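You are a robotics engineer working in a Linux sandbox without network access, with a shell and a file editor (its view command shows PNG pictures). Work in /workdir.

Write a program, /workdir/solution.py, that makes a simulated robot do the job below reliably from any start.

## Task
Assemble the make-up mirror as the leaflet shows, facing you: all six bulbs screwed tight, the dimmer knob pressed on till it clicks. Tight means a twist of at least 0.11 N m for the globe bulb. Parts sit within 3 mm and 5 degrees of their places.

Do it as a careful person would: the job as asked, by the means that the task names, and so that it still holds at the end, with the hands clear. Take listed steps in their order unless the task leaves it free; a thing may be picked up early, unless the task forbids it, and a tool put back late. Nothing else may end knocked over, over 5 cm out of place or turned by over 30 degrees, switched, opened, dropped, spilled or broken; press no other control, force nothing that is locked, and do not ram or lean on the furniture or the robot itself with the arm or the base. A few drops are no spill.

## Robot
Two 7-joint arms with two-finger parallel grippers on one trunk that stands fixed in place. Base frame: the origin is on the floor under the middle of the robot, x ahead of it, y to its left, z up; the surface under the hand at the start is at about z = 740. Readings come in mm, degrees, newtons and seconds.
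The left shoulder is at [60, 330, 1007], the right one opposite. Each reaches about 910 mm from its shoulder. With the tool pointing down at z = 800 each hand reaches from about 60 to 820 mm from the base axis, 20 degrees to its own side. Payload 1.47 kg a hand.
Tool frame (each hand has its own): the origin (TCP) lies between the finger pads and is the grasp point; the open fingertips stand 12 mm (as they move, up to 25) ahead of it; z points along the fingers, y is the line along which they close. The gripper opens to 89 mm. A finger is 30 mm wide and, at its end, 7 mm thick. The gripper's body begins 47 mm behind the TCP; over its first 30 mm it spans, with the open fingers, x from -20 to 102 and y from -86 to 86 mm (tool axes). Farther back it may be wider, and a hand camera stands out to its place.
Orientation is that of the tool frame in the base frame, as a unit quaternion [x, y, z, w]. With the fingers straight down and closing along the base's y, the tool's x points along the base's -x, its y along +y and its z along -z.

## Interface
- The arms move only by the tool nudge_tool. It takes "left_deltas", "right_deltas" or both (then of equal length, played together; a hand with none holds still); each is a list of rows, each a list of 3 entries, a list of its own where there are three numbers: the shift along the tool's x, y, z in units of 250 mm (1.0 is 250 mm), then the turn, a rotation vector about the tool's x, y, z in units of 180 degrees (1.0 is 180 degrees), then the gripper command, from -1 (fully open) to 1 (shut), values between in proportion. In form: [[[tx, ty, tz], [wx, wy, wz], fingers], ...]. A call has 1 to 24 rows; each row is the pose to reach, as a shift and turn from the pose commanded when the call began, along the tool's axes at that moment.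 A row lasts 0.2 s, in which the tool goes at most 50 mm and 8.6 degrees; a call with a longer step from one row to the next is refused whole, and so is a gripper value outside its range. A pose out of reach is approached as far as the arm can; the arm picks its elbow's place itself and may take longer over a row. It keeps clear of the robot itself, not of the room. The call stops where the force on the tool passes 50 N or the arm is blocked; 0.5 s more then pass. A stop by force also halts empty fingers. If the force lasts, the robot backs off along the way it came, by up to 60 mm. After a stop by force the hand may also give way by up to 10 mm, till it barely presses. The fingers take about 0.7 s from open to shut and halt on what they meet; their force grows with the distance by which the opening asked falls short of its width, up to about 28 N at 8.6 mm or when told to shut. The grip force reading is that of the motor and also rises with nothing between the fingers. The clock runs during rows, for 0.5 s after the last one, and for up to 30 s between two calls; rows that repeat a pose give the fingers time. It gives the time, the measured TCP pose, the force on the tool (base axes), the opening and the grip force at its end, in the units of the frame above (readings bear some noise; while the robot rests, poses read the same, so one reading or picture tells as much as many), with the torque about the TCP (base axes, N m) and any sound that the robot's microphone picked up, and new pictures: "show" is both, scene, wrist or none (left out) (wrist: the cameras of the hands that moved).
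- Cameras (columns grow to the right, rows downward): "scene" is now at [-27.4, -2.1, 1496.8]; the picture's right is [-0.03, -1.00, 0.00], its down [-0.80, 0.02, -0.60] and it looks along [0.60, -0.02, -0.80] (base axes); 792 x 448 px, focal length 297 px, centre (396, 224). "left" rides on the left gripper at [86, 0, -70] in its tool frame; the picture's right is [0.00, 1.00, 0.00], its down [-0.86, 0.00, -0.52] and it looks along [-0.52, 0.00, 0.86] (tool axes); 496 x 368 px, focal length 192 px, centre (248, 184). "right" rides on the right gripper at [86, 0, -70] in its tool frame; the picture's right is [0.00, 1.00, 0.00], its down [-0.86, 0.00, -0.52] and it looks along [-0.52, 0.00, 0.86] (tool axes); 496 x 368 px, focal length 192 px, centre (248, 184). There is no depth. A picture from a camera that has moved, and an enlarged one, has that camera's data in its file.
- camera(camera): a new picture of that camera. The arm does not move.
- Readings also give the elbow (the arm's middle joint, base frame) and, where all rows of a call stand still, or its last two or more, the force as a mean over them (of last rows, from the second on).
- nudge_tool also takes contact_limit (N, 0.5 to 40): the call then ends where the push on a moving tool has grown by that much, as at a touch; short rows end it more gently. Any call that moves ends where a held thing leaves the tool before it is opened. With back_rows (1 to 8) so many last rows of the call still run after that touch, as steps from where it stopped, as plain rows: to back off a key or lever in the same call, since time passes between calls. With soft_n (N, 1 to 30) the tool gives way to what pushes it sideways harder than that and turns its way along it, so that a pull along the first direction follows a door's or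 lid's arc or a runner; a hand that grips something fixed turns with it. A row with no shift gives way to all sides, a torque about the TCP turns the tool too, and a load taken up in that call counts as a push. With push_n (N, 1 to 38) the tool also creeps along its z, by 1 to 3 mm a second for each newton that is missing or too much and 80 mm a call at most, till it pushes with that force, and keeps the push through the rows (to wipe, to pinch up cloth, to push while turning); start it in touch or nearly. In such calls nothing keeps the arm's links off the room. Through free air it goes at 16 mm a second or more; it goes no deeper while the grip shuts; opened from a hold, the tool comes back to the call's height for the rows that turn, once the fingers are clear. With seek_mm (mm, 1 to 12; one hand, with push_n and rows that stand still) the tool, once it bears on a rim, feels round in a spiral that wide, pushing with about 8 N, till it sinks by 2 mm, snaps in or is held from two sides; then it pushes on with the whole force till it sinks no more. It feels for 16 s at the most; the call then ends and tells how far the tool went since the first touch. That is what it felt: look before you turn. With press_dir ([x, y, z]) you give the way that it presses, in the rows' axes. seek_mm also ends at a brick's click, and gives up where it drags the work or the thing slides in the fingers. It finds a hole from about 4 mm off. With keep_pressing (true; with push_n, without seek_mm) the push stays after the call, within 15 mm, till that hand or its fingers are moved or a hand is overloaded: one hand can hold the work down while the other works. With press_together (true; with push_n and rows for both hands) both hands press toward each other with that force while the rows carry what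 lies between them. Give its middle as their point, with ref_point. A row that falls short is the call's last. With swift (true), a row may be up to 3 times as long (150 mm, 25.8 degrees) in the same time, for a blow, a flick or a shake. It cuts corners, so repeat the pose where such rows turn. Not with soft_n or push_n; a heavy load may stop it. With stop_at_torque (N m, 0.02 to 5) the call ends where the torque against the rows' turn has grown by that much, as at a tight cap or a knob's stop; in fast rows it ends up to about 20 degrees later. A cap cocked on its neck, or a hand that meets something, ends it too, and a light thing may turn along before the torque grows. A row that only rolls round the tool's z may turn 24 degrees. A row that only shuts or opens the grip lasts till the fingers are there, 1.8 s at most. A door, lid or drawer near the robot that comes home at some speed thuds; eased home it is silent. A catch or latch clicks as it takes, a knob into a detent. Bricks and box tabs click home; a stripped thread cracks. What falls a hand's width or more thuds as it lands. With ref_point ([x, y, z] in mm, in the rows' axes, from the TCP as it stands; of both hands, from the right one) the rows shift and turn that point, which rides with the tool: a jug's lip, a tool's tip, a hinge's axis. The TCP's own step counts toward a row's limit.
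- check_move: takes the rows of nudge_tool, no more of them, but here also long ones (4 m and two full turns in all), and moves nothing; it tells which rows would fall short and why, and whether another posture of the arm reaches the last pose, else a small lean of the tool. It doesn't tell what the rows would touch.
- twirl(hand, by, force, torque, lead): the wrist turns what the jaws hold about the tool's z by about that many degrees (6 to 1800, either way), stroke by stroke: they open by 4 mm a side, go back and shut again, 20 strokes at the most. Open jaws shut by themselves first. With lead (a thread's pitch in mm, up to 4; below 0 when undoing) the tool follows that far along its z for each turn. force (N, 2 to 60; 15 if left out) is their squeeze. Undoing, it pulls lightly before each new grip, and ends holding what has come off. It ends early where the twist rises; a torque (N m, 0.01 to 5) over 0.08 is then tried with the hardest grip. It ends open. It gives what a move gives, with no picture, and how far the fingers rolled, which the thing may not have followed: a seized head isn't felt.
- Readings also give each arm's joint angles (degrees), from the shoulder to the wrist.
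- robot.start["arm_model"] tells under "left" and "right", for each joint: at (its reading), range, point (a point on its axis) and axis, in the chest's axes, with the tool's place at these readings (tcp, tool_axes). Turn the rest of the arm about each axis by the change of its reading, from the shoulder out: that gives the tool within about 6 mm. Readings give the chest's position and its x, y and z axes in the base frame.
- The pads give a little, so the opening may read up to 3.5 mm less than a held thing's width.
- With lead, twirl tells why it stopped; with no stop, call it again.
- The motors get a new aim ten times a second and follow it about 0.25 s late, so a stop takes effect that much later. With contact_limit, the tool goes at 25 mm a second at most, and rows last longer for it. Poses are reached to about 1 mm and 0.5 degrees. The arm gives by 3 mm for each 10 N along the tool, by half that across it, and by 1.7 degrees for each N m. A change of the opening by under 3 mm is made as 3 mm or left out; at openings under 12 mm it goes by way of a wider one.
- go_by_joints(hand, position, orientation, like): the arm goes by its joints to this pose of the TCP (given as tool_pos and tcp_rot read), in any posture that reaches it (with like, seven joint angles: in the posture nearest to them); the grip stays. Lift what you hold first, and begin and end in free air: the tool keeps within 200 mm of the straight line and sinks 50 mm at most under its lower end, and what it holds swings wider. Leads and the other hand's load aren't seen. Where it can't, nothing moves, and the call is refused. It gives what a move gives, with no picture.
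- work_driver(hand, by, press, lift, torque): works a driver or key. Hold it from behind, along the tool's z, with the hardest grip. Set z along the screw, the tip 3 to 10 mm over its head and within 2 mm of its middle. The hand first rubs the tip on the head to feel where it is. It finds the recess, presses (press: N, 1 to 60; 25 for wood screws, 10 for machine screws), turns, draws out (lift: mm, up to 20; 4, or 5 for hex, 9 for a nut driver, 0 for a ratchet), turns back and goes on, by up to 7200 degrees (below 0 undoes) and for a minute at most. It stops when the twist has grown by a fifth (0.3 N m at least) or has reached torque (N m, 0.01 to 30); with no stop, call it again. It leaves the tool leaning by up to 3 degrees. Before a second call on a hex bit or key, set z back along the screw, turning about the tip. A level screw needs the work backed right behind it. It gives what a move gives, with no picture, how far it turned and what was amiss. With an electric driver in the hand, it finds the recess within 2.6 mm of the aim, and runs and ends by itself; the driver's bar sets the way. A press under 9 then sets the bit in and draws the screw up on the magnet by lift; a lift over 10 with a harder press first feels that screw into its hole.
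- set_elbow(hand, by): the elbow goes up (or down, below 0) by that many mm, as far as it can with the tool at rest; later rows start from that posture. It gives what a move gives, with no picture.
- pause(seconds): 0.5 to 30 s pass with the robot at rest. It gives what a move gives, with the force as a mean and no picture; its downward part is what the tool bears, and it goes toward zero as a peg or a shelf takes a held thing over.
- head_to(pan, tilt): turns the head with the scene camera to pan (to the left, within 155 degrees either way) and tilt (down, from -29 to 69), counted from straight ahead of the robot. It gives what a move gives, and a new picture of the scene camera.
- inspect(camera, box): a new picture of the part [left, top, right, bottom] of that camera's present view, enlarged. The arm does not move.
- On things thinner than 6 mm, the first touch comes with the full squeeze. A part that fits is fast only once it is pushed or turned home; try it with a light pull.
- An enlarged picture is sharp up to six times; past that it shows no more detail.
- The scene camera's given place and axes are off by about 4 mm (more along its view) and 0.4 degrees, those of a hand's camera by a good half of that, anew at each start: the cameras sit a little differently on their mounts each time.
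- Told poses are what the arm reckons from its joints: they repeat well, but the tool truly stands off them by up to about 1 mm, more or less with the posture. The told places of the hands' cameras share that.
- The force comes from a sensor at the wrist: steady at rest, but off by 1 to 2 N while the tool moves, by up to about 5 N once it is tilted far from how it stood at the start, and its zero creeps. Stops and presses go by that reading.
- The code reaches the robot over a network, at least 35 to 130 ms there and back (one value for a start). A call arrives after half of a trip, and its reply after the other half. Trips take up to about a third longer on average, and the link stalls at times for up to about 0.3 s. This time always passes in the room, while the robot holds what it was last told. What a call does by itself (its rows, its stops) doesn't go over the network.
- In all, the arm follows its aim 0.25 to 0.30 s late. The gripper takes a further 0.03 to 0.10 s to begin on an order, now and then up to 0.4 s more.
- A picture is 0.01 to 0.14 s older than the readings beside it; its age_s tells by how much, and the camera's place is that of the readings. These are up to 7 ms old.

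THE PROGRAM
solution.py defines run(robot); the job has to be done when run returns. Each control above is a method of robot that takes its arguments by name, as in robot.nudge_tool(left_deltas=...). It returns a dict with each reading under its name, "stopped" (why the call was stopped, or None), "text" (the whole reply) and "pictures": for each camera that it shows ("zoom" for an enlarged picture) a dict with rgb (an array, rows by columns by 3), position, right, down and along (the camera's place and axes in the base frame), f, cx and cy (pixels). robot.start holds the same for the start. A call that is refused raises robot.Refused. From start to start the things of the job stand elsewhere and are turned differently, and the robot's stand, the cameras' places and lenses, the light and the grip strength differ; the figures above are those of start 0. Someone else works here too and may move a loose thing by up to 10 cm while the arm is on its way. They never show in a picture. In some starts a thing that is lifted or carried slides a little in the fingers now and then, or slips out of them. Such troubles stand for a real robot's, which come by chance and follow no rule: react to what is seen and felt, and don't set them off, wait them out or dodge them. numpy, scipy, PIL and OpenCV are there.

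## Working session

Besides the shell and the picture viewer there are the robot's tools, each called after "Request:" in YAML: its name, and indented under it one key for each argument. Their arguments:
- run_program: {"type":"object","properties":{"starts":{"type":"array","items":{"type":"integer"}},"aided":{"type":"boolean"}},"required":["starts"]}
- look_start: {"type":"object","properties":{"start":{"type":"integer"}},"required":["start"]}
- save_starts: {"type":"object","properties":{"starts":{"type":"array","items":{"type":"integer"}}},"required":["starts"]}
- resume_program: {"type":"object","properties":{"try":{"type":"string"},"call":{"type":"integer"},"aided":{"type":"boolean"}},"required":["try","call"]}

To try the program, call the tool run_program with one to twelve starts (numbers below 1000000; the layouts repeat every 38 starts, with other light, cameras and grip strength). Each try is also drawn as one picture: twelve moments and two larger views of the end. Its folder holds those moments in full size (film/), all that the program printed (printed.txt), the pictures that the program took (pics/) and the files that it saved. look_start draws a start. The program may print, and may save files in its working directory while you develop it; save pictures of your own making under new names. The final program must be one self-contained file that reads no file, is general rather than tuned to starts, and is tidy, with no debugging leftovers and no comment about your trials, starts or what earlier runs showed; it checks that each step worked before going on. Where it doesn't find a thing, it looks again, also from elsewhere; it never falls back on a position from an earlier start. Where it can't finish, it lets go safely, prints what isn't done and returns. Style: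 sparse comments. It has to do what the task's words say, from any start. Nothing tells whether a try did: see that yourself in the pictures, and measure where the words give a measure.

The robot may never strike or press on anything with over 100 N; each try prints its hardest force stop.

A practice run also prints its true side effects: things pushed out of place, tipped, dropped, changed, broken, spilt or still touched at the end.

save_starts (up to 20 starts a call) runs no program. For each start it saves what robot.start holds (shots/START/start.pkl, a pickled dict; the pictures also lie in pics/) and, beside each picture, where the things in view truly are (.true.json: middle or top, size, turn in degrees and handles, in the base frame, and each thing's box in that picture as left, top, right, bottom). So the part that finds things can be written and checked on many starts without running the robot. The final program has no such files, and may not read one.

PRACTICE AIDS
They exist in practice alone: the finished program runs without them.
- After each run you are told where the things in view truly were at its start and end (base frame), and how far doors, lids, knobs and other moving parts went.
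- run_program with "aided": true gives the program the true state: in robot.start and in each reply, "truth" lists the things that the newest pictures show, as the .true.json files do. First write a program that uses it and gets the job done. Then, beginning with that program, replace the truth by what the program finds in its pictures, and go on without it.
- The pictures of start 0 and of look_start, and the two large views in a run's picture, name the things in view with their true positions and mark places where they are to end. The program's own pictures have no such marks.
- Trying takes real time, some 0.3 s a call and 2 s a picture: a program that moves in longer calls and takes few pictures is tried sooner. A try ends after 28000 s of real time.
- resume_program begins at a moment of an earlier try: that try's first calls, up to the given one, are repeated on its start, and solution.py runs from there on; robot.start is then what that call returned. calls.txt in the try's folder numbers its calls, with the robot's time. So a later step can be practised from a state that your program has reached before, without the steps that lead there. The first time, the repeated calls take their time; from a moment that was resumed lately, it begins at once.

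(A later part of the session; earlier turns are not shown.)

```bash
cd /workdir; cat src/f_bench.py src/g_job.py
```

```text
# ---------------------------------------------------------------- the bench

ROUND = {'knob': (knob_outline, np.add(GOLD, (.4, 0, 0)), 13, 18), 'dish': (dish_outline, PINK, 28, 26)}


def leaning(point, tilt, toward, roll):
    """A pose at a point whose z points down, leaning toward a heading."""
    return shift(point) @ turn(Z, toward) @ turn(Y, 180 - tilt) @ turn(Z, roll)


class Bench:
    """The robot at its table: what stands where, and the ways to look, take and put."""

    def __init__(self, robot):
        self.robot, self.state = robot, robot.start
        self.room = Room({'mast': [(shift(-80, 0, 1100), (90, 70, 500), 0)],
                          'table': [(shift(0, 0, TABLE - 500), (2000, 2000, 500), 0)]})
        self.left, self.right = self.arms = Arm(self, 'left'), Arm(self, 'right')
        self.left.other, self.right.other = self.right, self.left
        self.scene = self.table = None
        self.places, self.fitted, self.seen = {}, set(), set()
        self.count = self.setbacks = self.in_a_row = self.snaps = 0

    def call(self, name, **arguments):
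        self.state = {**self.state, **getattr(self.robot, name)(**arguments)}
        self.snaps += 'heard: snap' in self.state['text']
        return self.state

    def note(self, name, T):
        self.places[name] = T
        self.room.things[name] = [(T @ S, half, r) for S, half, r in SHAPES[name.split()[0]]]
        for part in self.fitted & set(SEATS) if name == 'foot' else ():
            self.note(part, T @ SEATS[part])

    def add(self, kind, T):
        self.count += 1
        self.note(f'{kind} {self.count}', T)
        return f'{kind} {self.count}'

    def forget(self, *names):
        for name in names:
            self.places.pop(name, None)
            self.room.things.pop(name, None)

    def loose(self, kind):
        return [name for name in self.places if name.startswith(kind) and name not in self.fitted]

    def missing(self, kind):
        return sum(name.startswith(kind) for name in self.places) < (6 if kind == 'bulb' else 1)

    def spot(self, name):
        return self.places[name][:3, 3]

    @property
    def bearer(self):
        """The arm that holds the frame, if any."""
        return next((arm for arm in self.arms if arm.held == 'frame'), None)

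    def arms_by(self, point):
        return self.arms if point[1] > self.table[1] else self.arms[::-1]

    def free(self, point, *names):
        """Whether a point lies over the table and not over the large things."""
        areas = {'frame': (shift(0, 0, 0), (96, 118)), 'foot': (shift(0, 0, 0), (98, 55)), 'leaflet': (shift(300, 0, 0), (305, 240))}
        return (abs(point[1] - self.table[1]) < TABLE_HALF - 15 and point[0] > self.table[0] - 40 and
                not any(within(self.places[n] @ S, half, point) for n, (S, half) in areas.items()
                        if n in self.places and n not in names and self.places[n][2, 2] > .9))

    def screened(self, picture, point):
        """Whether the dish or the standing frame, which mirrors things, lies on the way from the camera to a point."""
        way = point + (picture.pose[:3, 3] - point) * np.linspace(0, 1, 150)[:, None]
        screens = [('dish', (0, 0, -13), (18, 18, 18))] + [('frame', (0, 0, 30), (100, 122, 45))] * ('frame' in self.fitted)
        return any((np.abs(apply(inv(self.places[name]), way) - middle) < half).all(1).any()
                   for name, middle, half in screens if name in self.places)

    def floor(self, point):
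        on_board = any(within(self.places[name], (110, 75), point) for name in self.loose('board'))
        return BOARD_TOP if on_board else TABLE

    # -- the scene camera

    def find_walls(self):
        self.call('head_to', pan=0, tilt=52)
        self.scene = Camera(self, 'scene', lambda: np.eye(4))
        self.table = find_table(Picture(self.scene.lens, self.scene))
        x, y = self.table[:2]
        self.room.things['walls'] = [(shift(0, y - TABLE_HALF - 485, 1000), (2000, 500, 2000), 0),
                                     (shift(x + TABLE_DEPTH + 470, 0, 1000), (500, 2000, 2000), 0),
                                     (shift(x + 660, y + TABLE_HALF + 485, 1000), (500, 500, 2000), 0)]

    def survey(self):
        """Draws both arms back and notes everything that isn't fitted yet."""
        for arm in self.arms:
            arm.park()
        centre, reach = self.table + (330, 0, 0), 700
        picture = self.scene.overview([self.table + (x, y, 0) for x in (-30, 680) for y in (-570, 570)])
        if 'leaflet' not in self.places:
            self.room.things['cloth'] = find_cloth(picture, centre, reach)
            score, T = find_leaflet(picture, centre, 400)
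            if score > .6:
                self.note('leaflet', T)
        if 'frame' not in self.fitted and not self.bearer:
            self.note_frame(picture, centre, reach)
        self.note_foot(picture, centre, reach)
        self.note_boards(picture, centre, reach)
        if 'dish' in self.fitted and 'foot' in self.places and match(picture, dish_outline, [self.places['dish']], 4)[0] < .25:
            self.fitted.remove('dish')
        for name in ROUND:
            if name not in self.fitted and not self.note_round(name, picture, centre, reach):
                self.forget(name)
        self.note_globes(picture, centre, reach)

    def note_frame(self, picture, centre, reach):
        score, T = find_frame(picture, centre, reach)
        for name in ('frame', 'rest') if score > .5 else ():
            self.note(name, T)
        if score <= .5:
            self.forget('frame')

    def note_foot(self, picture, centre, reach):
        """Finds the foot, unless it still stands where it was put."""
        if 'foot' in self.fitted or 'frame' in self.fitted:
            share, T = fit_foot(picture, self.places['foot'])
            if share > .4 and norm(T[:3, 3] - self.spot('foot')) < 4:
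                return
        if 'frame' in self.fitted:
            score, T = match(picture, foot_outline, [self.places['foot'] @ turn(Z, a) for a in range(-30, 31, 3)], 120, 4)
            share, T = fit_foot(picture, T)
            return self.note('foot', T) if share > .4 else None
        self.fitted.discard('foot')
        score, T = find_foot(picture, centre, reach, lambda p: self.free(p, 'foot'))
        self.note('foot', T) if score > .5 else self.forget('foot')

    def note_boards(self, picture, centre, reach):
        rest = self.places.get('rest', shift(0, 0, 0)) @ shift(0, -35, 0)
        for _, T in find_boards(picture, centre, reach, lambda p: self.free(p) and not within(rest, (105, 165), p)):
            known = [name for name in self.loose('board') if norm(self.spot(name) - T[:3, 3]) < 150]
            if known:
                self.move_board(known[0], T @ turn(Z, 180 * (T[:3, 0] @ self.places[known[0]][:3, 0] < 0)))
            elif len(self.loose('board')) < 2:
                self.add('board', T)
                for mouth in holders_on(picture, T):
                    self.add('holder', shift(mouth))

    def holders_of(self, board):
        """A board's holders, with their places on it."""
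        T = self.places[board]
        return {name: apply(inv(T), self.spot(name)) for name in self.loose('holder') if within(T, (110, 75), self.spot(name))}

    def move_board(self, board, T):
        for name, mouth in self.holders_of(board).items():
            self.note(name, shift(apply(T, mouth)))
        self.note(board, T)

    def note_round(self, name, picture, centre, reach):
        outline, kind, radius, height = ROUND[name]
        score, T = find_round(picture, outline, kind, radius, BOARD_TOP + height, centre, reach, self.free)
        if score < .6:
            return False
        T = shift(picture.on_plane(picture.project(T[:3, 3]), (self.floor(T[:3, 3]) + height) * Z))
        self.note(name, settle(picture, outline, T, 0)[1])
        return True

    def note_globes(self, picture, centre, reach):
        """Notes the bulbs in view, and keeps those that may be hidden while any are missing."""
        known = [self.places[name] for name in self.loose('bulb')]
        self.forget(*self.loose('bulb'))
        for score, T in find_globes(picture, centre, reach, self.free):
            point = T[:3, 3]
            if self.screened(picture, point) or score < .75 and fit_globe(self.scene.look(point, 30), point)[0] < .5:
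                continue
            standing = picture.on_plane(picture.project(point), (BOARD_TOP + BULB_TIP) * Z)
            if all(norm((standing - self.spot(h))[:2]) > 12 for h in self.loose('holder')):
                standing = picture.on_plane(picture.project(point), (self.floor(point) + GLOBE) * Z)
            self.add('bulb', bulb_at(standing, -Z))
        for T in known:
            if self.missing('bulb') and all(norm(self.spot(name) - T[:3, 3]) > 35 for name in self.loose('bulb')):
                self.add('bulb', T)

    # -- the hand cameras

    def calibrate(self, arm):
        """Finds how a hand's camera sits, from three views of the frame with the wrist rolled."""
        F = self.places['frame']
        middle = apply(F, 25 * Z)
        toward = yaw_of(pointing(middle, Z, middle - arm.chain.points[1]))
        views = [(tilt / 10, [leaning(middle, tilt, toward, roll + sense * d) @ shift(0, 0, -215) for d in (0, 100, 200)])
                 for tilt in (0, 15, 30) for roll in range(0, 360, 60) for sense in (1, -1)]
        views = [(cost + arm.strain(poses[0]), poses) for cost, poses in views]
        pictures = []
        first, second, _ = views[arm.reach(views)][1]
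        for _ in range(3):
            if pictures:
                arm.roll(rotvec(inv(first) @ second)[2])
            pictures.append(arm.camera.look(apply(F, SOCKETS), 35))
        score, F = find_frame(pictures[0], middle, 110)
        arm.camera.mount = np.zeros(6)
        share = 0
        if score > .4:
            share, F = fit(pictures, frame_outline, F, (8, 8, .3, .1, .1, 2), 8, mount=(2.5, 2.5, 5, .25, .25, .25))
        if share < .65:
            arm.camera.mount = np.zeros(6)
            raise Trouble(f'the {arm.side} camera does not see the frame well')
        self.note('frame', F)

    def hover(self, arm, point, distance=250, away=None):
        """Brings the hand's camera over a point."""
        toward = yaw_of(pointing(point, Z, point - arm.chain.points[1])) if away is None else away
        views = [(tilt / 12, leaning(point, tilt, toward, roll) @ shift(0, 0, -distance) @ inv(arm.camera.offset))
                 for tilt in ((0, 15, 30) if away is None else (20, 30)) for roll in range(0, 360, 30)]
        arm.reach([(cost + arm.strain(T), [T]) for cost, T in views], width=89)

    def look_round(self, arm, point, away=None, reach=125):
        """Looks down on a point and notes anew the loose things near it."""
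        self.hover(arm, point, away=away)
        picture = arm.camera.look(point, reach + 25)
        for name in self.loose('board'):
            if norm(self.spot(name) - point) < reach + 110:
                self.check_board(name, picture)
        for name in ROUND:
            if name in self.loose(name) and norm(self.spot(name) - point) < reach:
                self.note_round(name, picture, self.spot(name), 110)
        known = {name: self.places[name] for name in self.loose('bulb')}
        self.forget(*[name for name, T in known.items() if norm((T[:3, 3] - point)[:2]) < reach - 30])
        for score, T in find_globes(picture, point, reach, self.free):
            share, centre = fit_globe(picture, T[:3, 3])
            if share < .5 or not -6 < centre[2] - TABLE - GLOBE < 60 or self.screened(picture, centre):
                continue
            close = arm.camera.look(centre, 48)
            centre = fit_globe(close, centre)[1]
            T = bulb_at(centre, -Z)
            if not self.holder_under(centre):
                T = fit_bulb(close, bulb_at(centre, bulb_axis([(close, centre)])[1]))[1]
            same = [name for name, K in known.items() if norm(K[:3, 3] - centre) < 30]
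            name = same[0] if same else self.add('bulb', T)
            self.note(name, T)
            if angle(close.eye(T), Z) < 135 or self.holder_under(centre):
                self.seen.add(name)
        return picture

    def check_board(self, name, picture):
        """Follows a board, with its holders, to where a picture shows it."""
        mouths = self.holders_of(name).values()

        def outline(eye):
            return np.vstack([board_outline(eye)] + [holder_outline(eye - m) + np.r_[m, np.zeros(9)] for m in mouths])

        score, T = match(picture, outline, [self.places[name] @ turn(Z, a) for a in range(-3, 4)], 10)
        if score > .25:
            self.move_board(name, settle(picture, outline, T)[1])

    def holder_under(self, centre):
        near = [h for h in self.loose('holder') if norm(self.spot(h) + (BULB_TIP - 13) * Z - centre) < 13]
        return near[0] if near else None

    # -- taking and putting

    def roomy(self, poses, width, skip=(), up=(14, 30, 50)):
        """The least gap that the hand keeps on its ways to each of these poses: along its z, and from above."""
        poses = np.asarray(poses)
        lanes = [poses @ shift(0, 0, -back) for back in (0, 12, 25, 45, 70)] + [shift(0, 0, z) @ poses for z in up]
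        gaps = np.full(len(poses), 200.)
        for lane in lanes:
            gaps[gaps > 0] = np.minimum(gaps[gaps > 0], self.room.hand_clearance(lane[gaps > 0], hand_balls(width), skip))
        return gaps

    def hidden(self, arm, poses, name):
        """Whether something stands between a thing and the hand's camera in each of these poses."""
        eyes = (poses @ arm.camera.offset)[:, :3, 3]
        sights = self.spot(name) + (eyes - self.spot(name))[:, None] * np.linspace(.1, .6, 9)[:, None]
        return self.room.clearance(sights, 0, (name, 'table', *self.loose('board'), *self.loose('holder'), *self.fitted & set(SEATS))) < 9

    def take(self, arm, name, grasps, size, refit, view=48, square=False):
        """Grips a thing by the best of (cost, grasp in its own frame, poses it is to pass); gives that one's index."""
        width, T = size + 11, self.places[name]
        poses = T @ np.array([grasp[1] for grasp in grasps])
        gaps, blind = self.roomy(poses, width), self.hidden(arm, poses @ shift(0, 0, -70), name)
        costs = arm.strain(poses) + np.where(gaps > .5, np.maximum(0, 4 - gaps), np.inf) + 5 * blind
        index = arm.reach([(c + cost, [P @ shift(0, 0, -70), P] + [S @ G for S in then or [shift(0, 0, 55) @ T]])
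                           for c, P, (cost, G, then) in zip(costs, poses, grasps)], width=width)
        share, found = refit(arm.camera.look(T[:3, 3], view), T)
        if blind[index] and share < .6:
            found = T
        elif share < .45 or norm(found[:3, 3] - T[:3, 3]) > 14:
            self.seen.discard(name)
            raise Moved(f'the {name.split()[0]} is not where it was')
        self.note(name, found)
        moved = found @ inv(T)
        P = (moved if square else shift(found[:3, 3] - T[:3, 3]) @ turn(Z, rotvec(moved)[2], T[:3, 3])) @ poses[index]
        arm.move(P @ shift(0, 0, -32))
        if arm.move(P, step=5, settle=1, contact_limit=5):
            raise Trouble(f'the fingers met something by the {name.split()[0]}')
        if abs(arm.grip(0) - size + 1.5) > 4:
            arm.grip(width)
            raise Trouble(f'the fingers missed the {name.split()[0]}')
        arm.held, arm.grasp, arm.source = name, inv(found) @ arm.pose, found
        self.forget(name)
        return index

    def lift(self, arm):
        """Lifts the held thing, at first slanting away from what overhangs it."""
        def way(aside):
            return [shift(aside + up * Z) @ arm.pose for up in (13, 55)]

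        def gap(aside):
            return min(0, self.room.hand_clearance(between([arm.pose, *way(aside)], 5, 8)[1:], arm.balls()).min())

        asides = [0 * Z] + [14 * spoke for spoke in spokes(8) if not self.holder_under(arm.load[:3, 3])]
        arm.move(*way(max(asides, key=lambda aside: gap(aside) - norm(aside) / 7)), step=20, settle=1)

    def check_hold(self, arm, size, refit):
        """Looks how the held thing sits in the fingers."""
        share, T = refit(arm.camera.look(arm.load[:3, 3], size / 2 + 28), arm.load)
        if abs(arm.opening - size + 1.5) > 5:
            raise Slipped(f'the {arm.held.split()[0]} left the fingers')
        if share > .45:
            arm.grasp = inv(T) @ arm.pose
        if share > .7 and arm.held.startswith('bulb'):
            self.centre(arm)

    def centre(self, arm):
        """Trims the camera's mount by a held globe, which lies midway between the fingers."""
        off = .7 * np.clip(inv(arm.grasp)[1, 3], -1, 1)
        arm.camera.mount = arm.camera.mount + off * np.array([-1.62, 0, 0, 0, .31, 0])
        arm.grasp = arm.grasp @ shift(0, off, 0)

    def release(self, arm, width, back=65):
        name, T = arm.held, arm.load
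        arm.grip(width)
        arm.held = None
        self.note(name, T)
        arm.move(arm.pose @ shift(0, 0, -back), step=25)


# ---------------------------------------------------------------- the job

# How far ahead of the TCP a globe's centre is held: from the side, and end on.
SIDE_DEPTHS, END_DEPTH = (14, 17, 19.5), 8
# How steeply the hand comes at the lying frame's edge.
PITCH = 35
# How far a globe's centre stands out from the socket's mouth.
LOOSE, TIGHT = 37.8, 29.5
# The thread's lead in mm a degree, the degrees for which it surely runs free, and the twist to reach in N m.
LEAD, FREE_TURNS, TWIST = 2.25 / 360, 760, .19


def top_grasp(depth, side, over=0, lean=0):
    """A grasp of the frame's top edge."""
    return turn(X, lean, np.array([0, 120, -9.])) @ pointing((0, 144 - depth, over), -Y, side * X)


def lit(k):
    """The name of the bulb in a socket."""
    return f'bulb in socket {k}'


def facing(T, out, roll):
    """A pose on a thing's z axis that points back at it."""
    return T @ pointing(out * Z, -Z, Y) @ turn(Z, roll)


class Job(Bench):

    def __init__(self, robot):
        super().__init__(robot)
        self.calibrated, self.righted, self.raised, self.stand = False, False, None, None
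        self.turned, self.tight, self.laid = {}, set(), set()

    def prepare(self):
        self.find_walls()
        self.survey()
        for arm in self.arms:
            if 'frame' not in self.places:
                self.search('frame')
            self.calibrate(arm)
            arm.park()
        F = self.places['frame']
        picture = self.scene.look(apply(F, SOCKETS), 35)
        fit([picture], frame_outline, F, (.3, .3, .3, .05, .05, .1), 12, mount=(4, 4, 8, .4, .4, .4))
        self.forget('leaflet', 'rest')
        self.calibrated = True
        self.survey()
        self.sweep('bulb')

    # -- bulbs into the holders

    def lying(self):
        return [name for name in self.loose('bulb') if not self.holder_under(self.spot(name))]

    def stand_bulbs(self, chosen):
        """Stands the chosen bulbs in the holders, where the hand can take them end on."""
        waiting, arm = set(), None
        for _ in range(16):
            names = [name for name in chosen() if name not in waiting]
            if not names:
                return
            name = min(names, key=lambda n: (self.arms_by(self.spot(n))[0] is not arm, n not in self.seen, self.spot(n)[0]))
            arm = self.arms_by(self.spot(name))[0]
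            arm.other.park()
            point = self.spot(name)
            try:
                for away in (None, 90 * arm.sign, 180):
                    if name in self.places and name not in self.seen:
                        self.look_round(arm, point, away)
                if name in chosen():
                    self.stand_bulb(arm, name)
                    waiting = set()
            except Moved:
                continue
            except Cramped:
                if arm.held:
                    raise
                waiting.add(name)

    def crowding(self, point, *parts):
        """Whether a bulb here would hinder the taking of a part that is still loose."""
        for name in set(parts or SEATS) & set(self.places) - self.fitted:
            if name in ROUND and norm((self.spot(name) - point)[:2]) < ROUND[name][2] + 48:
                return True
            if name == 'frame':
                globe = Room({'globe': [(shift(point), (0, 0, 0), GLOBE)]})
                if all(globe.hand_clearance(between(way[:3], 15, 8), hand_balls(48)).min() < 5 for way in self.frame_ways()):
                    return True
        return False

    def in_the_way(self, *parts):
        """The bulbs that hinder the taking of these parts, or that lie by the place of the foot."""
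        return [name for name in self.loose('bulb') if self.crowding(self.spot(name), *parts) or
                (not parts or 'foot' in parts) and name in self.lying() and
                any(within(T, (150, 105), self.spot(name)) for T in (self.places.get('foot', self.stand), self.stand))]

    def bulb_places(self, arm, name, hinders):
        """(cost, pose) of a bulb stood in a free holder or, once, laid on a free spot."""
        places = []
        for holder in self.loose('holder'):
            T = bulb_at(self.spot(holder) + (BULB_TIP - 13) * Z, -Z)
            across = self.arms_by(T[:3, 3])[0] is not arm
            gap = self.room.hand_clearance([T, shift(-20 * Z) @ T], as_balls(SHAPES['bulb']), (name, holder, 'table', *self.loose('board')))
            if gap.min() > 0 and not self.crowding(T[:3, 3]) and (self.in_a_row > 1 or not across):
                places += [(30 * across, T @ turn(Z, roll)) for roll in range(0, 360, 30)]
        spots = np.array([self.table + (x, arm.sign * y, 0) for x in range(90, 400, 30) for y in range(210, 500, 30)])
        gaps = self.room.clearance(spots[:, None] + 10 * Z, 0, (name, 'table')) * [not self.crowding(p + GLOBE * Z) for p in spots]
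        i = np.argmax(np.minimum(gaps, 90) - .05 * norm(spots - (450, 330 * arm.sign, TABLE)))
        if gaps[i] > 55 and name not in self.laid and (places or hinders):
            places += [(25, leaning(spots[i] + (GLOBE + .5) * Z, 69, toward, roll)) for toward in (-45, 0, 45) for roll in range(0, 360, 30)]
        return places

    def place_costs(self, arm, name, places, grasps):
        poses = np.array([T for _, T in places])[None] @ np.array(grasps)[:, None]
        cost = np.array([c for c, _ in places]) + arm.strain(poses)
        ok = np.isfinite(cost) & (poses[..., 2, 2] < -.2) & (np.abs(poses[..., 2, 1]) < .55)
        gaps = np.full(cost.shape, -1.)
        gaps[ok] = self.roomy(poses[ok], 51, (name,))
        return cost + np.where(gaps > 1.5, np.maximum(0, 5 - gaps), np.inf)

    def stand_bulb(self, arm, name):
        B, places = self.places[name], self.bulb_places(arm, name, name in self.in_the_way())
        base = yaw_of(pointing(B[:3, 3], Z, B[:3, 2] + 1e-6 * X))
        poses = np.array([leaning(B[:3, 3], tilt, base + toward, roll - toward) @ shift(0, 0, -depth) for depth in SIDE_DEPTHS
                          for tilt in (0, 15, 30, 42, 54) for toward in ((0, 30, -30, 60, -60, 90, -90, 180) if tilt else (0,))
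                          for roll in (*range(-45, 46, 15), *range(135, 226, 15))]).reshape(len(SIDE_DEPTHS), -1, 4, 4)
        clear = self.roomy(poses.reshape(-1, 4, 4), 51).reshape(len(poses), -1) > .5
        grasps = inv(B) @ poses[clear & (clear.cumsum(0) == 1) & np.isfinite(arm.strain(poses))]
        grasps = grasps[np.abs(grasps[:, 2, 1]) < .72]
        if not len(grasps) or not places:
            raise Cramped('a bulb is hemmed in')
        axis = grasps[:, 2, :3]
        costs = self.place_costs(arm, name, places, grasps).min(1) + norm(grasps[:, :3, 3])
        costs += np.interp(np.abs(axis[:, 1]), (0, .52, .72), (0, 4, 25)) + 5 * (axis[:, 0] < 0) - 3 * axis[:, 2]
        self.take(arm, name, [(c, G, None) for c, G in zip(costs, grasps)], 2 * GLOBE, fit_bulb)
        self.lift(arm)
        self.check_hold(arm, 2 * GLOBE, fit_carried)
        costs = self.place_costs(arm, name, places, [arm.grasp])[0]
        ways = [(c, [shift(0, 0, 60) @ P, P, P @ shift(0, 0, -65)]) for c, (_, T) in zip(costs, places) for P in [T @ arm.grasp]]
        T = places[arm.reach(ways)][1]
        holder = self.holder_under(T[:3, 3])
        self.check_hold(arm, 2 * GLOBE, fit_carried)
        arm.move(shift(0, 0, 17) @ T @ arm.grasp, step=20, settle=1)
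        if not holder:
            arm.move(T @ arm.grasp, step=2, settle=1, contact_limit=2.5)
        elif not arm.insert(T, -Z, 4.5):
            raise Trouble('a bulb does not go into its holder')
        self.release(arm, 51)
        self.note(name, T)
        if not holder:
            self.seen.discard(name)
            self.laid.add(name)
```

```bash
cd /workdir; cat src/j_bulbs.py src/k_run.py; cat dev/dbg.py dev/e16.py dev/e15.py dev/mk.sh
```

```text
    # -- 5: the bulbs

    def fetch_bulb(self, arm, name):
        """Takes a standing bulb end on and draws it out of its holder."""
        floor = self.spot(self.holder_under(self.spot(name))) - 13 * Z

        def refit(picture, T):
            share, centre = fit_globe(picture, match(picture, globe_outline, [shift(T[:3, 3])], 12, 1)[1][:3, 3])
            leans = norm((centre - floor)[:2]) > 3.5
            return share, pointing(centre, floor - centre if leans else -Z, T[:3, 0])

        self.note(name, bulb_at(level(self.spot(name), floor[2] + BULB_TIP), -Z))
        grasps = [(0, turn(Z, roll) @ shift(0, 0, -END_DEPTH), None) for roll in range(0, 360, 15)]
        self.take(arm, name, grasps, 2 * GLOBE, refit, square=True)
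        arm.move(arm.pose @ shift(0, 0, -20), arm.pose @ shift(0, 0, -70), step=20, settle=1)
        self.check_bulb(arm)

    def check_bulb(self, arm):
        """Looks how a bulb held end on sits in the fingers."""
        picture = arm.camera.look(apply(arm.load, [0 * Z, 22 * Z]), 27)
        share, B = fit_held(picture, arm.load)
        if abs(arm.opening - 2 * GLOBE + 1.5) > 5:
            raise Slipped('the bulb left the fingers')
        if share < .45:
            raise Trouble('the bulb is not seen in the fingers')
        arm.grasp = inv(pointing(B[:3, 3], B[:3, 2], arm.pose[:3, 0])) @ arm.pose

    def socket(self, k, mouth=None):
        """A socket's pose; a seen mouth tells how the frame leans in its slot."""
        if mouth is None:
            return self.places['frame'] @ shift(SOCKETS[k])
        M = self.places['foot'] @ SEATS['frame'] @ shift(SOCKETS[k])
        lean = np.degrees((apply(inv(M), mouth)[2] + 1) / (SOCKETS[k] - TONGUE_END)[1])
        M = pose(mouth, (M @ turn(X, np.clip(lean, -2.3, 2.3)))[:3, :3])
        self.note('frame', M @ shift(-SOCKETS[k]))
        return M

    def face_socket(self, arm, k, grasp, width=None):
        """Brings the hand before a socket, with room for long strokes; gives their first roll and their span."""
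        M, rolls = self.socket(k), np.arange(0, 675, 15)
        gaps = self.roomy([facing(M, TIGHT + END_DEPTH, roll) for roll in rolls], 50, ('frame', lit(k)), ())
        sweeps = [(first, span, gaps[(rolls >= first) & (rolls <= first + span)].min())
                  for span in (300, 255, 210, 165, 135, 105) for first in rolls[:24]]
        ways = [(3000 / span + max(0, 12 - gap) / 3 if gap > 4 else np.inf,
                 [facing(M, out, first + roll) @ grasp for out, roll in ((85, 0), (LOOSE, 0), (LOOSE, span / 2), (TIGHT, span))])
                for first, span, gap in sweeps]
        return sweeps[arm.reach(ways, width=width)][:2]

    def see_socket(self, arm, k):
        M = self.socket(k)
        picture = arm.camera.look(M[:3, 3], 32)
        M = match(picture, mouth_outline, [M @ shift(0, 0, out) for out in (0, -6, 6, -12, 12)], 12, 1)[1]
        share, M = fit([picture], mouth_outline, M, (4, 4, 6, 0, 0, 0), 1.5)
        if share < .55:
            raise Trouble('a socket is not where it was')
        return self.socket(k, M[:3, 3])

    def standing_out(self, arm):
        """How far the held globe is seen to stand out from the socket."""
        share, out = fit_collar(arm.camera.look(apply(arm.load, LOOSE * Z), 26), arm.load)
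        return out if share > .5 else np.nan

    def start_thread(self, arm, k, first, span):
        """Sets the held bulb into a socket and turns it till the thread holds it against a light pull."""
        for push in (1, 1.5, 2, 2.5):
            M = self.see_socket(arm, k)
            self.check_bulb(arm)
            axis = inv(arm.grasp)
            arm.move(facing(M, 44, first) @ arm.grasp, step=15, settle=1)
            arm.move(facing(M, LOOSE - push, first) @ arm.grasp, step=1.5, settle=1, contact_limit=4)
            if not self.standing_out(arm) > LOOSE + 1.5:
                start = arm.pose
                cocked = arm.roll(span, span * LEAD, 8, axis, stop_at_torque=.12)
                before, turned = self.standing_out(arm), rolled(start, arm.pose)
                if not cocked:
                    resisted = arm.move(arm.pose @ shift(0, 0, -2.5), step=1.25, settle=1, contact_limit=4)
                    if resisted or self.standing_out(arm) < before + 1.2:
                        return turned
                arm.roll(-turned, -turned * LEAD, 8, axis)
            if arm.move(facing(M, 50, first) @ arm.grasp, step=2, contact_limit=4):
                return 0
            arm.move(facing(M, 85, first) @ arm.grasp, settle=1)
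        raise Trouble('a bulb does not catch in its socket')

    def regrip(self, arm, k, first):
        """Shuts the open fingers on a globe that sits in its socket."""
        out = max(TIGHT, LOOSE - self.turned[k] * LEAD)
        B = facing(self.socket(k), out, first)
        share, B = fit_limb(arm.camera.look(B[:3, 3], 34), B, 12)
        if share < .55:
            raise Trouble('a bulb is not seen in its socket')
        B = facing(self.socket(k, apply(B, out * Z)), out, first)
        self.note(lit(k), B)
        arm.move(B @ shift(0, 0, -END_DEPTH), step=15, settle=1)
        idle = arm.twist
        if abs(arm.grip(0) - 2 * GLOBE + 1.5) > 4:
            raise Trouble('the fingers missed a bulb')
        return idle

    def tighten(self, arm, k, first, span):
        """Turns a started bulb stroke by stroke, at last in small steps, till it holds the twist."""
        seated = self.turned[k] > FREE_TURNS + 150
        for _ in range(20):
            idle, start = self.regrip(arm, k, first), arm.pose
            for pace, end in ((22, min(span, FREE_TURNS - self.turned[k])), (8, span)):
                rest = end - rolled(start, arm.pose)
                if rest > 2 * pace and not seated:
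                    seated = arm.roll(rest, rest * LEAD, pace, stop_at_torque=.12)
            steps = 0
            while seated and rolled(start, arm.pose) < span and idle - arm.twist < TWIST:
                arm.roll(3, pace=3)
                steps += 1
                seated = steps < 3 or idle - arm.twist > .06
            held, turned = arm.twist, rolled(start, arm.pose)
            self.turned[k] += turned
            arm.grip(49)
            if arm.twist - held > TWIST - .02 and self.turned[k] > FREE_TURNS:
                self.tight.add(k)
                return arm.move(arm.pose @ shift(0, 0, -65), step=25)
            seated = seated or arm.twist - held > .09
            arm.roll(-turned)
        raise Trouble('a bulb does not come tight')

    def fit_bulb(self):
        """Screws in one more bulb."""
        for k in set(self.turned) - self.tight:
            arm = self.arms[k % 2]
            arm.other.park()
            return self.tighten(arm, k, *self.face_socket(arm, k, shift(0, 0, -END_DEPTH), 49))
        name = self.next_bulb()
        arm = self.arms_by(self.spot(name))[0]
        k = max(set(range(6)) - self.tight, key=lambda k: (self.arms[k % 2] is arm, k))
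        self.fetch_bulb(arm, name)
        first, span = self.face_socket(arm, k, arm.grasp)
        start = facing(self.socket(k), 0, first)
        self.turned[k] = self.start_thread(arm, k, first, span)
        self.fitted.add(lit(k))
        self.note(lit(k), arm.load)
        arm.grip(49)
        arm.held = None
        arm.roll(-rolled(start, arm.pose))
        self.tighten(arm, k, first, span)

    def frame_lean(self):
        """How far the middle of the finished frame stands ahead of its place."""
        seat = self.places['foot'] @ SEATS['frame']
        picture = self.scene.look(apply(seat, SOCKETS + TIGHT * Z), 35)
        share, T = fit([picture], lamps_outline, seat @ shift(TONGUE_END), (1, .5, 1, 3, 1.5, 1), 8)
        if share < .5:
            raise Trouble('the mirror is not where it was')
        return apply(inv(seat) @ T, -TONGUE_END)[2]

    def right_frame(self):
        """The bulbs tip the frame forward. Tipping it back slides its tongue to the slot's front wall, which holds it upright."""
        arm = self.arms_by(self.spot('foot'))[0]
        for push in (12, 14, 15):
            self.survey()
            if self.frame_lean() < 2:
                break
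            top = self.places['foot'] @ SEATS['frame'] @ shift(0, 112, 9)
            pokes = np.array([facing(top, tip_depth(0), roll) for roll in range(0, 360, 15)])
            gaps = self.roomy(pokes @ shift(0, 0, push), 0, ('frame',), ())
            ways = [(max(0, 20 - gap) if gap > 8 else np.inf, [P @ shift(0, 0, -90), P]) for P, gap in zip(pokes, gaps)]
            P = pokes[arm.reach(ways, width=0)]
            arm.move(P @ shift(0, 0, -18), step=25, settle=1)
            arm.move(P @ shift(0, 0, push), step=3, settle=1, contact_limit=6)
            arm.move(P @ shift(0, 0, -12), step=2)
            arm.move(P @ shift(0, 0, -90), step=25)
        self.righted = True

    def next_bulb(self):
        """The name of a bulb that stands in a holder and has been looked at."""
        for _ in range(6):
            if not self.loose('bulb'):
                self.search('bulb')
            self.stand_bulbs(self.lying)
            standing = [name for name in self.loose('bulb') if name not in self.lying()]
            if not standing:
                break
            name = min(standing, key=lambda n: (self.arms_by(self.spot(n))[0].parked, self.spot(n)[0]))
            arm = self.arms_by(self.spot(name))[0]
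            arm.other.park()
            if name in self.seen:
                return name
            self.look_round(arm, self.spot(name))
        raise Trouble('no bulb can be taken end on')

    # -- setbacks

    def sweep(self, kind):
        """Looks over the table with the hands' cameras while something of this kind is missing."""
        for x, y in ((330, 200), (130, 330), (480, 160), (380, 430), (130, 100)):
            for arm in self.arms:
                if not self.missing(kind):
                    return
                point = self.table + (x, y * arm.sign, 0)
                arm.other.park()
                try:
                    picture = self.look_round(arm, point, reach=190)
                except Cramped:
                    continue
                if kind in ROUND:
                    self.note_round(kind, picture, point, 190)
                elif kind != 'bulb':
                    (self.note_foot if kind == 'foot' else self.note_frame)(picture, point, 190)

    def search(self, kind):
        """Looks for a missing thing with the scene camera, then with the hands' cameras."""
        self.survey()
        self.sweep(kind)
        if not self.loose(kind):
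            raise Trouble(f'no {kind} is to be seen')

    def set_down(self, arm):
        """Puts the held thing back where it was taken, or failing that straight down."""
        T = arm.source
        try:
            if arm.held != 'foot':
                arm.travel(*[shift(0, 0, up) @ T @ arm.grasp for up in (60, 0)])
                arm.move(shift(0, 0, 17) @ T @ arm.grasp, step=20)
                if self.holder_under(T[:3, 3]):
                    arm.insert(T, -Z, 4.5)
        except Slipped:
            return
        except Trouble as trouble:
            print(f'Setback: {trouble}.')
        arm.move(shift(0, 0, TABLE - arm.pose[2, 3]) @ arm.pose, step=5, contact_limit=2.5)

    def clear_hand(self, arm):
        """Lets go of what the hand holds, unless it is the frame, and draws it back from what is near."""
        if arm.held and arm.opening > 10:
            if arm is self.bearer:
                return arm.move(shift(0, 0, 40) @ arm.pose, step=10, contact_limit=15)
            self.set_down(arm)
        arm.held = None
        if arm.width < arm.opening - 3:
            arm.grip(min(89, arm.opening + 10))
        if self.room.hand_clearance(arm.pose, arm.balls()) < 30:
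            arm.move(arm.pose @ shift(0, 0, -65), step=15, contact_limit=15)

    def next_step(self):
        if not self.calibrated:
            return self.prepare
        if 'knob' in self.fitted and 'foot' in self.fitted and not self.snaps:
            return self.press_knob
        for name, step in (('foot', self.turn_foot), ('knob', self.fit_knob), ('dish', self.fit_dish), ('frame', self.fit_frame)):
            if name not in self.fitted:
                if self.bearer:
                    return step if name == 'frame' else self.lay_frame
                return step if name in self.places else lambda: self.search(name)
        return self.fit_bulb if len(self.tight) < 6 else None if self.righted else self.right_frame

    def work(self):
        """Takes the steps in their order; after a setback it clears the hands, looks again and goes on."""
        unsure = False
        while self.in_a_row < 6 and self.setbacks < 25:
            try:
                if unsure:
                    for arm in self.arms:
                        self.clear_hand(arm)
                    self.survey() if self.calibrated else None
                    unsure = False
                step = self.next_step()
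                if step is None:
                    self.survey()
                    if self.next_step() is None:
                        return
                else:
                    step()
                    self.in_a_row = 0
            except (Trouble, self.robot.Refused) as trouble:
                print(f'Setback: {trouble}.')
                self.in_a_row, self.setbacks, unsure = self.in_a_row + 1, self.setbacks + 1, True

    def finish(self):
        for arm in self.arms:
            for act in (self.lay_frame if self.bearer else lambda: None, lambda: self.clear_hand(arm), arm.park):
                try:
                    act()
                except (Trouble, self.robot.Refused) as trouble:
                    print(f'Setback: {trouble}.')
        undone = [f'the {name} is not in place' for name in ('foot', 'knob', 'dish', 'frame') if name not in self.fitted]
        undone += [f'{6 - len(self.tight)} of the bulbs are not tight'] * (len(self.tight) < 6)
        print('Not done: ' + '; '.join(undone) + '.' if undone else 'The mirror is assembled and all six bulbs are tight.')


def run(robot):
    job = Job(robot)
    try:
        job.work()
    finally:
        job.finish()


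# ---- development only
import time as _time, pickle as _pickle, builtins as _b, os as _os, traceback as _tb
np.set_printoptions(precision=2, suppress=True, linewidth=200)
_LOG = None if _os.environ.get('FAKE') else open('log.txt', 'w')
def print(*a, **k):
    _b.print(*a, **k, file=_LOG, flush=True)
def _f(v, d=1): return '[' + ' '.join(f'{x:.{d}f}' for x in v) + ']'
def _call(job, name, **k):
    r = getattr(job.robot, name)(**k); job.state = r = {**job.state, **r}; job.calls = getattr(job, 'calls', 0) + 1; job.snaps += 'heard: snap' in r['text']
    for t in r.get('truth') or []:
        if name in ('inspect', 'camera'): job.__dict__.setdefault('truths', []).append((job.calls, t))
    if name in ('inspect', 'camera'):
        if k['camera'] != 'scene' and name == 'inspect' and _os.environ.get('CAMLOG', ''):
            print('   cam', _f((inv(getattr(job, k['camera']).pose) @ camera_pose(r['pictures']['zoom']))[:3, 3], 2))
        return r
    h = k.get('hand') or ('left' if 'left_deltas' in k else 'right' if 'right_deltas' in k else getattr(job, '_h', 'left'))
    job._h = h
    extra = [l for l in r['text'].split('\n') if not l.startswith(('t:', 'left_', 'right_', 'chest', 'head pan', 'truth', 'left joints', 'right joints'))]
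    o = ' '.join(f'{a}={b}' for a, b in k.items() if a not in ('left_deltas', 'right_deltas', 'hand', 'position', 'orientation', 'like', 'press_dir', 'ref_point'))
    n = len(k.get(h + '_deltas', []))
    print(f"#{job.calls} t={r['t']} {name[:4]}{n or ''} {h[0].upper()} {o} p={_f(r[h+'_tool_pos'])} F={_f(r[h+'_contact_force'])} T={_f(r[h+'_torque'],2)} op={r[h+'_opening']} q={_f(r[h+'_joint angles'],0)}", ' | '.join(extra)[:300])
    return r
Bench.call = _call
def _wrap(cls, name, after=None, quiet=False):
    f = getattr(cls, name)
    def g(self, *a, **k):
        quiet or print(f'>> {name}', *[x.side if isinstance(x, Arm) else x for x in a if isinstance(x, (str, Arm))]); t = _time.process_time()
        try: r = f(self, *a, **k)
        except Trouble as e: print(f'!! {name}: {e}'); raise
        if after: after(self, r, *a)
        return r
    setattr(cls, name, g)
def tcentre(name, T):
    k = name.split()[0]
    return apply(T, {'bulb': (0, 0, 10.7), 'knob': (0, 0, -9), 'dish': (0, 0, -13), 'foot': (0, 0, 27), 'frame': (0, -31, 8), 'board': (0, 0, 2.5)}[k])
def versus(job, name, T, tag=''):
    """compares a pose with the newest truth"""
    key = {'bulb': 'globe', 'frame': 'mirror frame'}.get(name.split()[0], name.split()[0]); c = tcentre(name, T)
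    L = [(n, t) for n, t in getattr(job, 'truths', [])[-150:] if key in t['name']]
    if not L: return
    near = [(n, t) for n, t in L if norm(np.array(t['centre']) - c) < 25] or L
    n, t = max(near, key=lambda x: (x[0], -norm(np.array(x[1]['centre']) - c)))
    tilt = angle(T[:3, 2], -Z if key == 'globe' else Z)
    print(f"   {tag} {name} at {_f(c)} err {_f(c - t['centre'])} yaw {yaw_of(T):.1f}/{t['yaw']} tilt {tilt:.1f}/{t['tilt']} (#{n})")
def _places(job, r, *a):
    for n, T in job.places.items():
        if n.split()[0] in ('bulb', 'knob', 'dish', 'foot', 'frame') and n not in job.fitted and (not a or norm(T[:3, 3] - a[1]) < 150): versus(job, n, T)
_wrap(Bench, 'survey', _places); _wrap(Bench, 'look_round', _places)
_wrap(Bench, 'calibrate', lambda j, r, arm: (print('   mount', arm.camera.mount), versus(j, 'frame', j.places['frame'])))
_wrap(Bench, 'take', lambda j, r, arm, *a: print('   grasp', _f(inv(arm.grasp)[:3, 3]), 'axis', _f(arm.grasp[2, :3], 2), 'tool', _f(arm.pose[:3, 2], 2)))
_wrap(Job, 'look_at_foot', lambda j, r, *a: versus(j, 'foot', r))
_wrap(Bench, 'check_hold', lambda j, r, arm, *a: (print('   grasp', _f(inv(arm.grasp)[:3, 3]), 'axis', _f(arm.grasp[2, :3], 2)), versus(j, arm.held, arm.load)))
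for _n in ('stand_bulb', 'turn_foot', 'fit_knob', 'press_knob', 'fit_dish', 'fit_frame', 'lay_frame', 'hand_over', 'insert_frame', 'fit_bulb', 'clear_hand', 'set_down', 'search'):
    if hasattr(Job, _n): _wrap(Job, _n)
def save(job, tag):
    S = {k: v for k, v in job.__dict__.items() if not callable(v) and k not in ('robot', 'left', 'right', 'arms', 'scene', 'room', 'truths', 'state')}
    D = dict(S=S, things=job.room.things, start=job.first, lens=job.scene.lens, smount=job.scene.mount, state={k: v for k, v in job.state.items() if k != 'pictures'},
             arms=[dict(mount=a.camera.mount, **{k: v for k, v in a.__dict__.items() if k not in ('job', 'room', 'chain', 'camera', 'other')}) for a in job.arms])
    S.pop('first'); _pickle.dump(D, open(f'state_{tag}.pkl', 'wb')); print(f'== saved {tag} at call {job.calls}')
def begin(robot, path=None):
    if not path:
        job = Job(robot); job.first = robot.start; return job
    D = _pickle.load(open(path, 'rb')); now = robot.start
    class R:
        start, Refused = D['start'], robot.Refused
        def __getattr__(s, n): return getattr(robot, n)
    job = Job(R()); job.first = D['start']; job.state = {**D['state'], **now, 'pictures': {'scene': D['lens']}}
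    job.scene = Camera(job, 'scene', lambda: np.eye(4)); job.scene.mount = D['smount']; job.__dict__.update(D['S']); job.room.things = D['things']
    for a, d in zip(job.arms, D['arms']): a.camera.mount = d.pop('mount'); a.__dict__.update(d)
    return job
def steps(job, *names):
    try:
        for n in names: getattr(job, n)(); save(job, n)
    except Exception:
        print(_tb.format_exc()[-700:]); _b.print('FAILED', _tb.format_exc()[-100:]); save(job, 'failed'); return True
def _show(name, f):
    def after(j, r, *a): print(f'   {name}:', f(j, r, *a))
    _wrap(Job, name, after, True)
_show('check_bulb', lambda j, r, arm: f"grasp {_f(inv(arm.grasp)[:3, 3], 2)} axis {_f(arm.grasp[2, :3], 3)}")
_show('see_socket', lambda j, r, arm, k: f"{k} {_f(r[:3, 3])} z {_f(r[:3, 2], 3)} vs seat {_f(apply(inv(j.places['foot'] @ SEATS['frame'] @ shift(SOCKETS[k])), r[:3, 3]))}")
_show('face_socket', lambda j, r, *a: r)
_show('standing_out', lambda j, r, *a: f'{r:.1f}')
_show('start_thread', lambda j, r, *a: r)
_show('regrip', lambda j, r, arm, k, *a: f"idle {r:.3f} turned {j.turned[k]:.0f} at {_f(j.spot(lit(k)))}")
_show('tighten', lambda j, r, arm, k, *a: f"turned {j.turned[k]:.0f}")
_show('check_frame', lambda j, r, arm, *a: (versus(j, 'frame', r), f"grasp {_f(arm.grasp[:3, 3])} {_f(rotvec(arm.grasp))}")[1])
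def _next(job, _f0=Job.next_step):
    step = _f0(job)
    if step and job.scene and hasattr(job, 'first'): save(job, f'c{job.calls}')
    if getattr(job, 'until', None) and job.until(job): raise KeyboardInterrupt
    return step
Job.next_step = _next
def go(job, until=None):
    job.until = until
    try:
        job.work(); job.finish()
    except KeyboardInterrupt: pass
    except Exception:
        print(_tb.format_exc()[-1200:]); _b.print('CRASH', _tb.format_exc()[-150:]); save(job, 'failed')
    _b.print('setbacks', job.setbacks, 'fitted', len(job.fitted), 'tight', len(job.tight), 'cpu', int(_time.process_time()))
_show('frame_lean', lambda j, r: (versus(j, 'frame', j.places['foot'] @ SEATS['frame']), versus(j, 'foot', j.places['foot']), f'{r:.2f}')[2])
_wrap(Job, 'right_frame')
def run(robot):
    go(begin(robot))
def run(robot):
    job = begin(robot, '/workdir/runs/022_start0/state_framed.pkl'); job.calls = 205; job.forget('bulb 29'); job.fitted |= {'foot'}; job.calibrated = True; job.snaps = 1
    go(job, lambda j: len(j.tight) >= 2 or j.setbacks > 1)
cd /workdir; cat src/*.py dev/dbg.py dev/$1.py > solution.py; python3 -c "import ast;ast.parse(open('solution.py').read())"
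```

```bash
cd /workdir; ls runs/031_start5 | head -30; grep -n "go_by" runs/031_start5/calls.txt | head -5; grep -n "^#49[5-9]\|^#50[0-3]" runs/031_start5/log.txt | cut -c1-260; cat dev/w6.py; cat dev/off.py
```

```text
calls.txt
film
film.png
log.txt
pics
printed.txt
solution.py
state_c226.pkl
state_c292.pkl
state_c32.pkl
state_c336.pkl
state_c380.pkl
state_c442.pkl
state_c46.pkl
state_c489.pkl
state_c513.pkl
state_c562.pkl
state_c72.pkl
state_c93.pkl
2:2 5.4 s go_by_joints
3:3 9.2 s go_by_joints
16:16 24.3 s go_by_joints
17:17 27.2 s go_by_joints
23:23 35.0 s go_by_joints
594:#495 t=827.2 nudg8 R contact_limit=5 p=[549.6 -203.3 797.2] F=[0.8 -0.1 -0.2] T=[0.02 0.13 -0.01] op=51.6 q=[-35 34 53 118 -37 47 97] 
595:#496 t=828.7 nudg1 R  p=[549.6 -203.4 797.2] F=[0.8 0.0 -0.2] T=[0.00 0.13 -0.01] op=39.3 q=[-35 34 53 118 -37 47 97] 
597:#497 t=830.3 nudg5 R  p=[549.3 -203.3 867.1] F=[0.4 -0.5 -0.5] T=[0.08 0.07 -0.01] op=39.3 q=[-42 26 62 116 -29 54 92] 
599:#499 t=838.3 go_b R  p=[502.9 -193.6 898.1] F=[0.2 0.4 -0.5] T=[-0.07 0.04 -0.03] op=39.3 q=[4 33 31 90 -33 100 -42] the right wrist leant on something, up to 48 N | hardest press of base, trunk or arm so far: 44 N | stops so far: 1 | stopped (right hand):
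606:#500 t=840.2 go_b R  p=[598.7 -252.2 938.3] F=[0.4 -0.2 -0.2] T=[0.03 0.06 -0.03] op=39.3 q=[12 18 4 100 -20 67 -4] the right wrist leant on something, up to 8 N | hardest press of base, trunk or arm so far: 44 N | stops so far: 1
607:#501 t=841.7 go_b R  p=[551.2 -203.4 857.9] F=[0.1 -0.2 -0.4] T=[0.03 0.03 0.00] op=39.3 q=[45 17 -32 118 12 48 33] hardest press of base, trunk or arm so far: 44 N | stops so far: 1
608:#502 t=842.9 nudg3 R  p=[549.6 -203.8 814.7] F=[0.5 -0.4 -0.3] T=[0.06 0.08 0.00] op=39.3 q=[43 22 -30 120 16 42 30] hardest press of base, trunk or arm so far: 44 N | stops so far: 1
609:#503 t=845.7 nudg10 R contact_limit=2.5 p=[549.8 -203.6 797.4] F=[0.7 -0.4 0.0] T=[0.08 0.10 0.00] op=39.3 q=[42 23 -28 120 18 40 28] hardest press of base, trunk or arm so far: 44 N | stops so far: 1 | stopped in row 10 (right hand): the force on the tool
import os; os.environ['FAKE']='1'
exec(open('/workdir/dev/off.py').read())
job = load('031_start5', 'c489'); arm = job.right
print(job.table, job.spot('foot'))
for q in ([-42,26,62,116,-29,54,92],[4,33,31,90,-33,100,-42]):
    q = np.radians(q); T, C = arm.chain.links(q); print(T[:3,3], T[:3,2], T[:3,0])
    for c, r in zip(C, Chain.RADII):
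        G = {n: job.room.clearance(c[None], r, set(job.room.things) - {n}) for n in job.room.things}; n = min(G, key=G.get)
        print('  ', c, r, n, round(float(G[n]), 1))
    print(sorted((round(float(job.room.hand_clearance(T, hand_balls(40), set(job.room.things) - {n})),1), n) for n in job.room.things)[:3])
# replan
job.state['right_joint angles'] = [-42,26,62,116,-29,54,92]; job.state['right_tool_pos'] = [549.3,-203.3,867.1]
T = arm.chain.forward(arm.joints[None])[0][0]; job.state['right_tcp_rot'] = Rotation.from_matrix(T[:3,:3]).as_quat(); job.state['right_opening'] = 39.3
arm.held = 'bulb 16'; arm.grasp = shift(0,0,-8); arm.width = 0; job.forget('bulb 16')
def go(way, halvings=3):
    print(np.degrees(way)); q0 = arm.joints
    for q in way:
        P = q0 + (q - q0) * np.linspace(0, 1, 13)[:, None]
        for p, T, a, h in zip(P, arm.chain.forward(P)[0], *arm.gaps(P)): print(np.degrees(p).round(), T[:3,3].round(), round(a), round(h))
        q0 = q
    raise SystemExit
arm.go = go
job.face_socket(arm, 1, arm.grasp)
"""offline: load a saved job state"""
exec(open('/workdir/dev/vt.py').read())
exec(open('/workdir/dev/dbg.py').read())
class Dummy:
    class Refused(Exception): pass
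    start = {}
def load(run, tag): return begin(Dummy(), f'/workdir/runs/{run}/state_{tag}.pkl')
```

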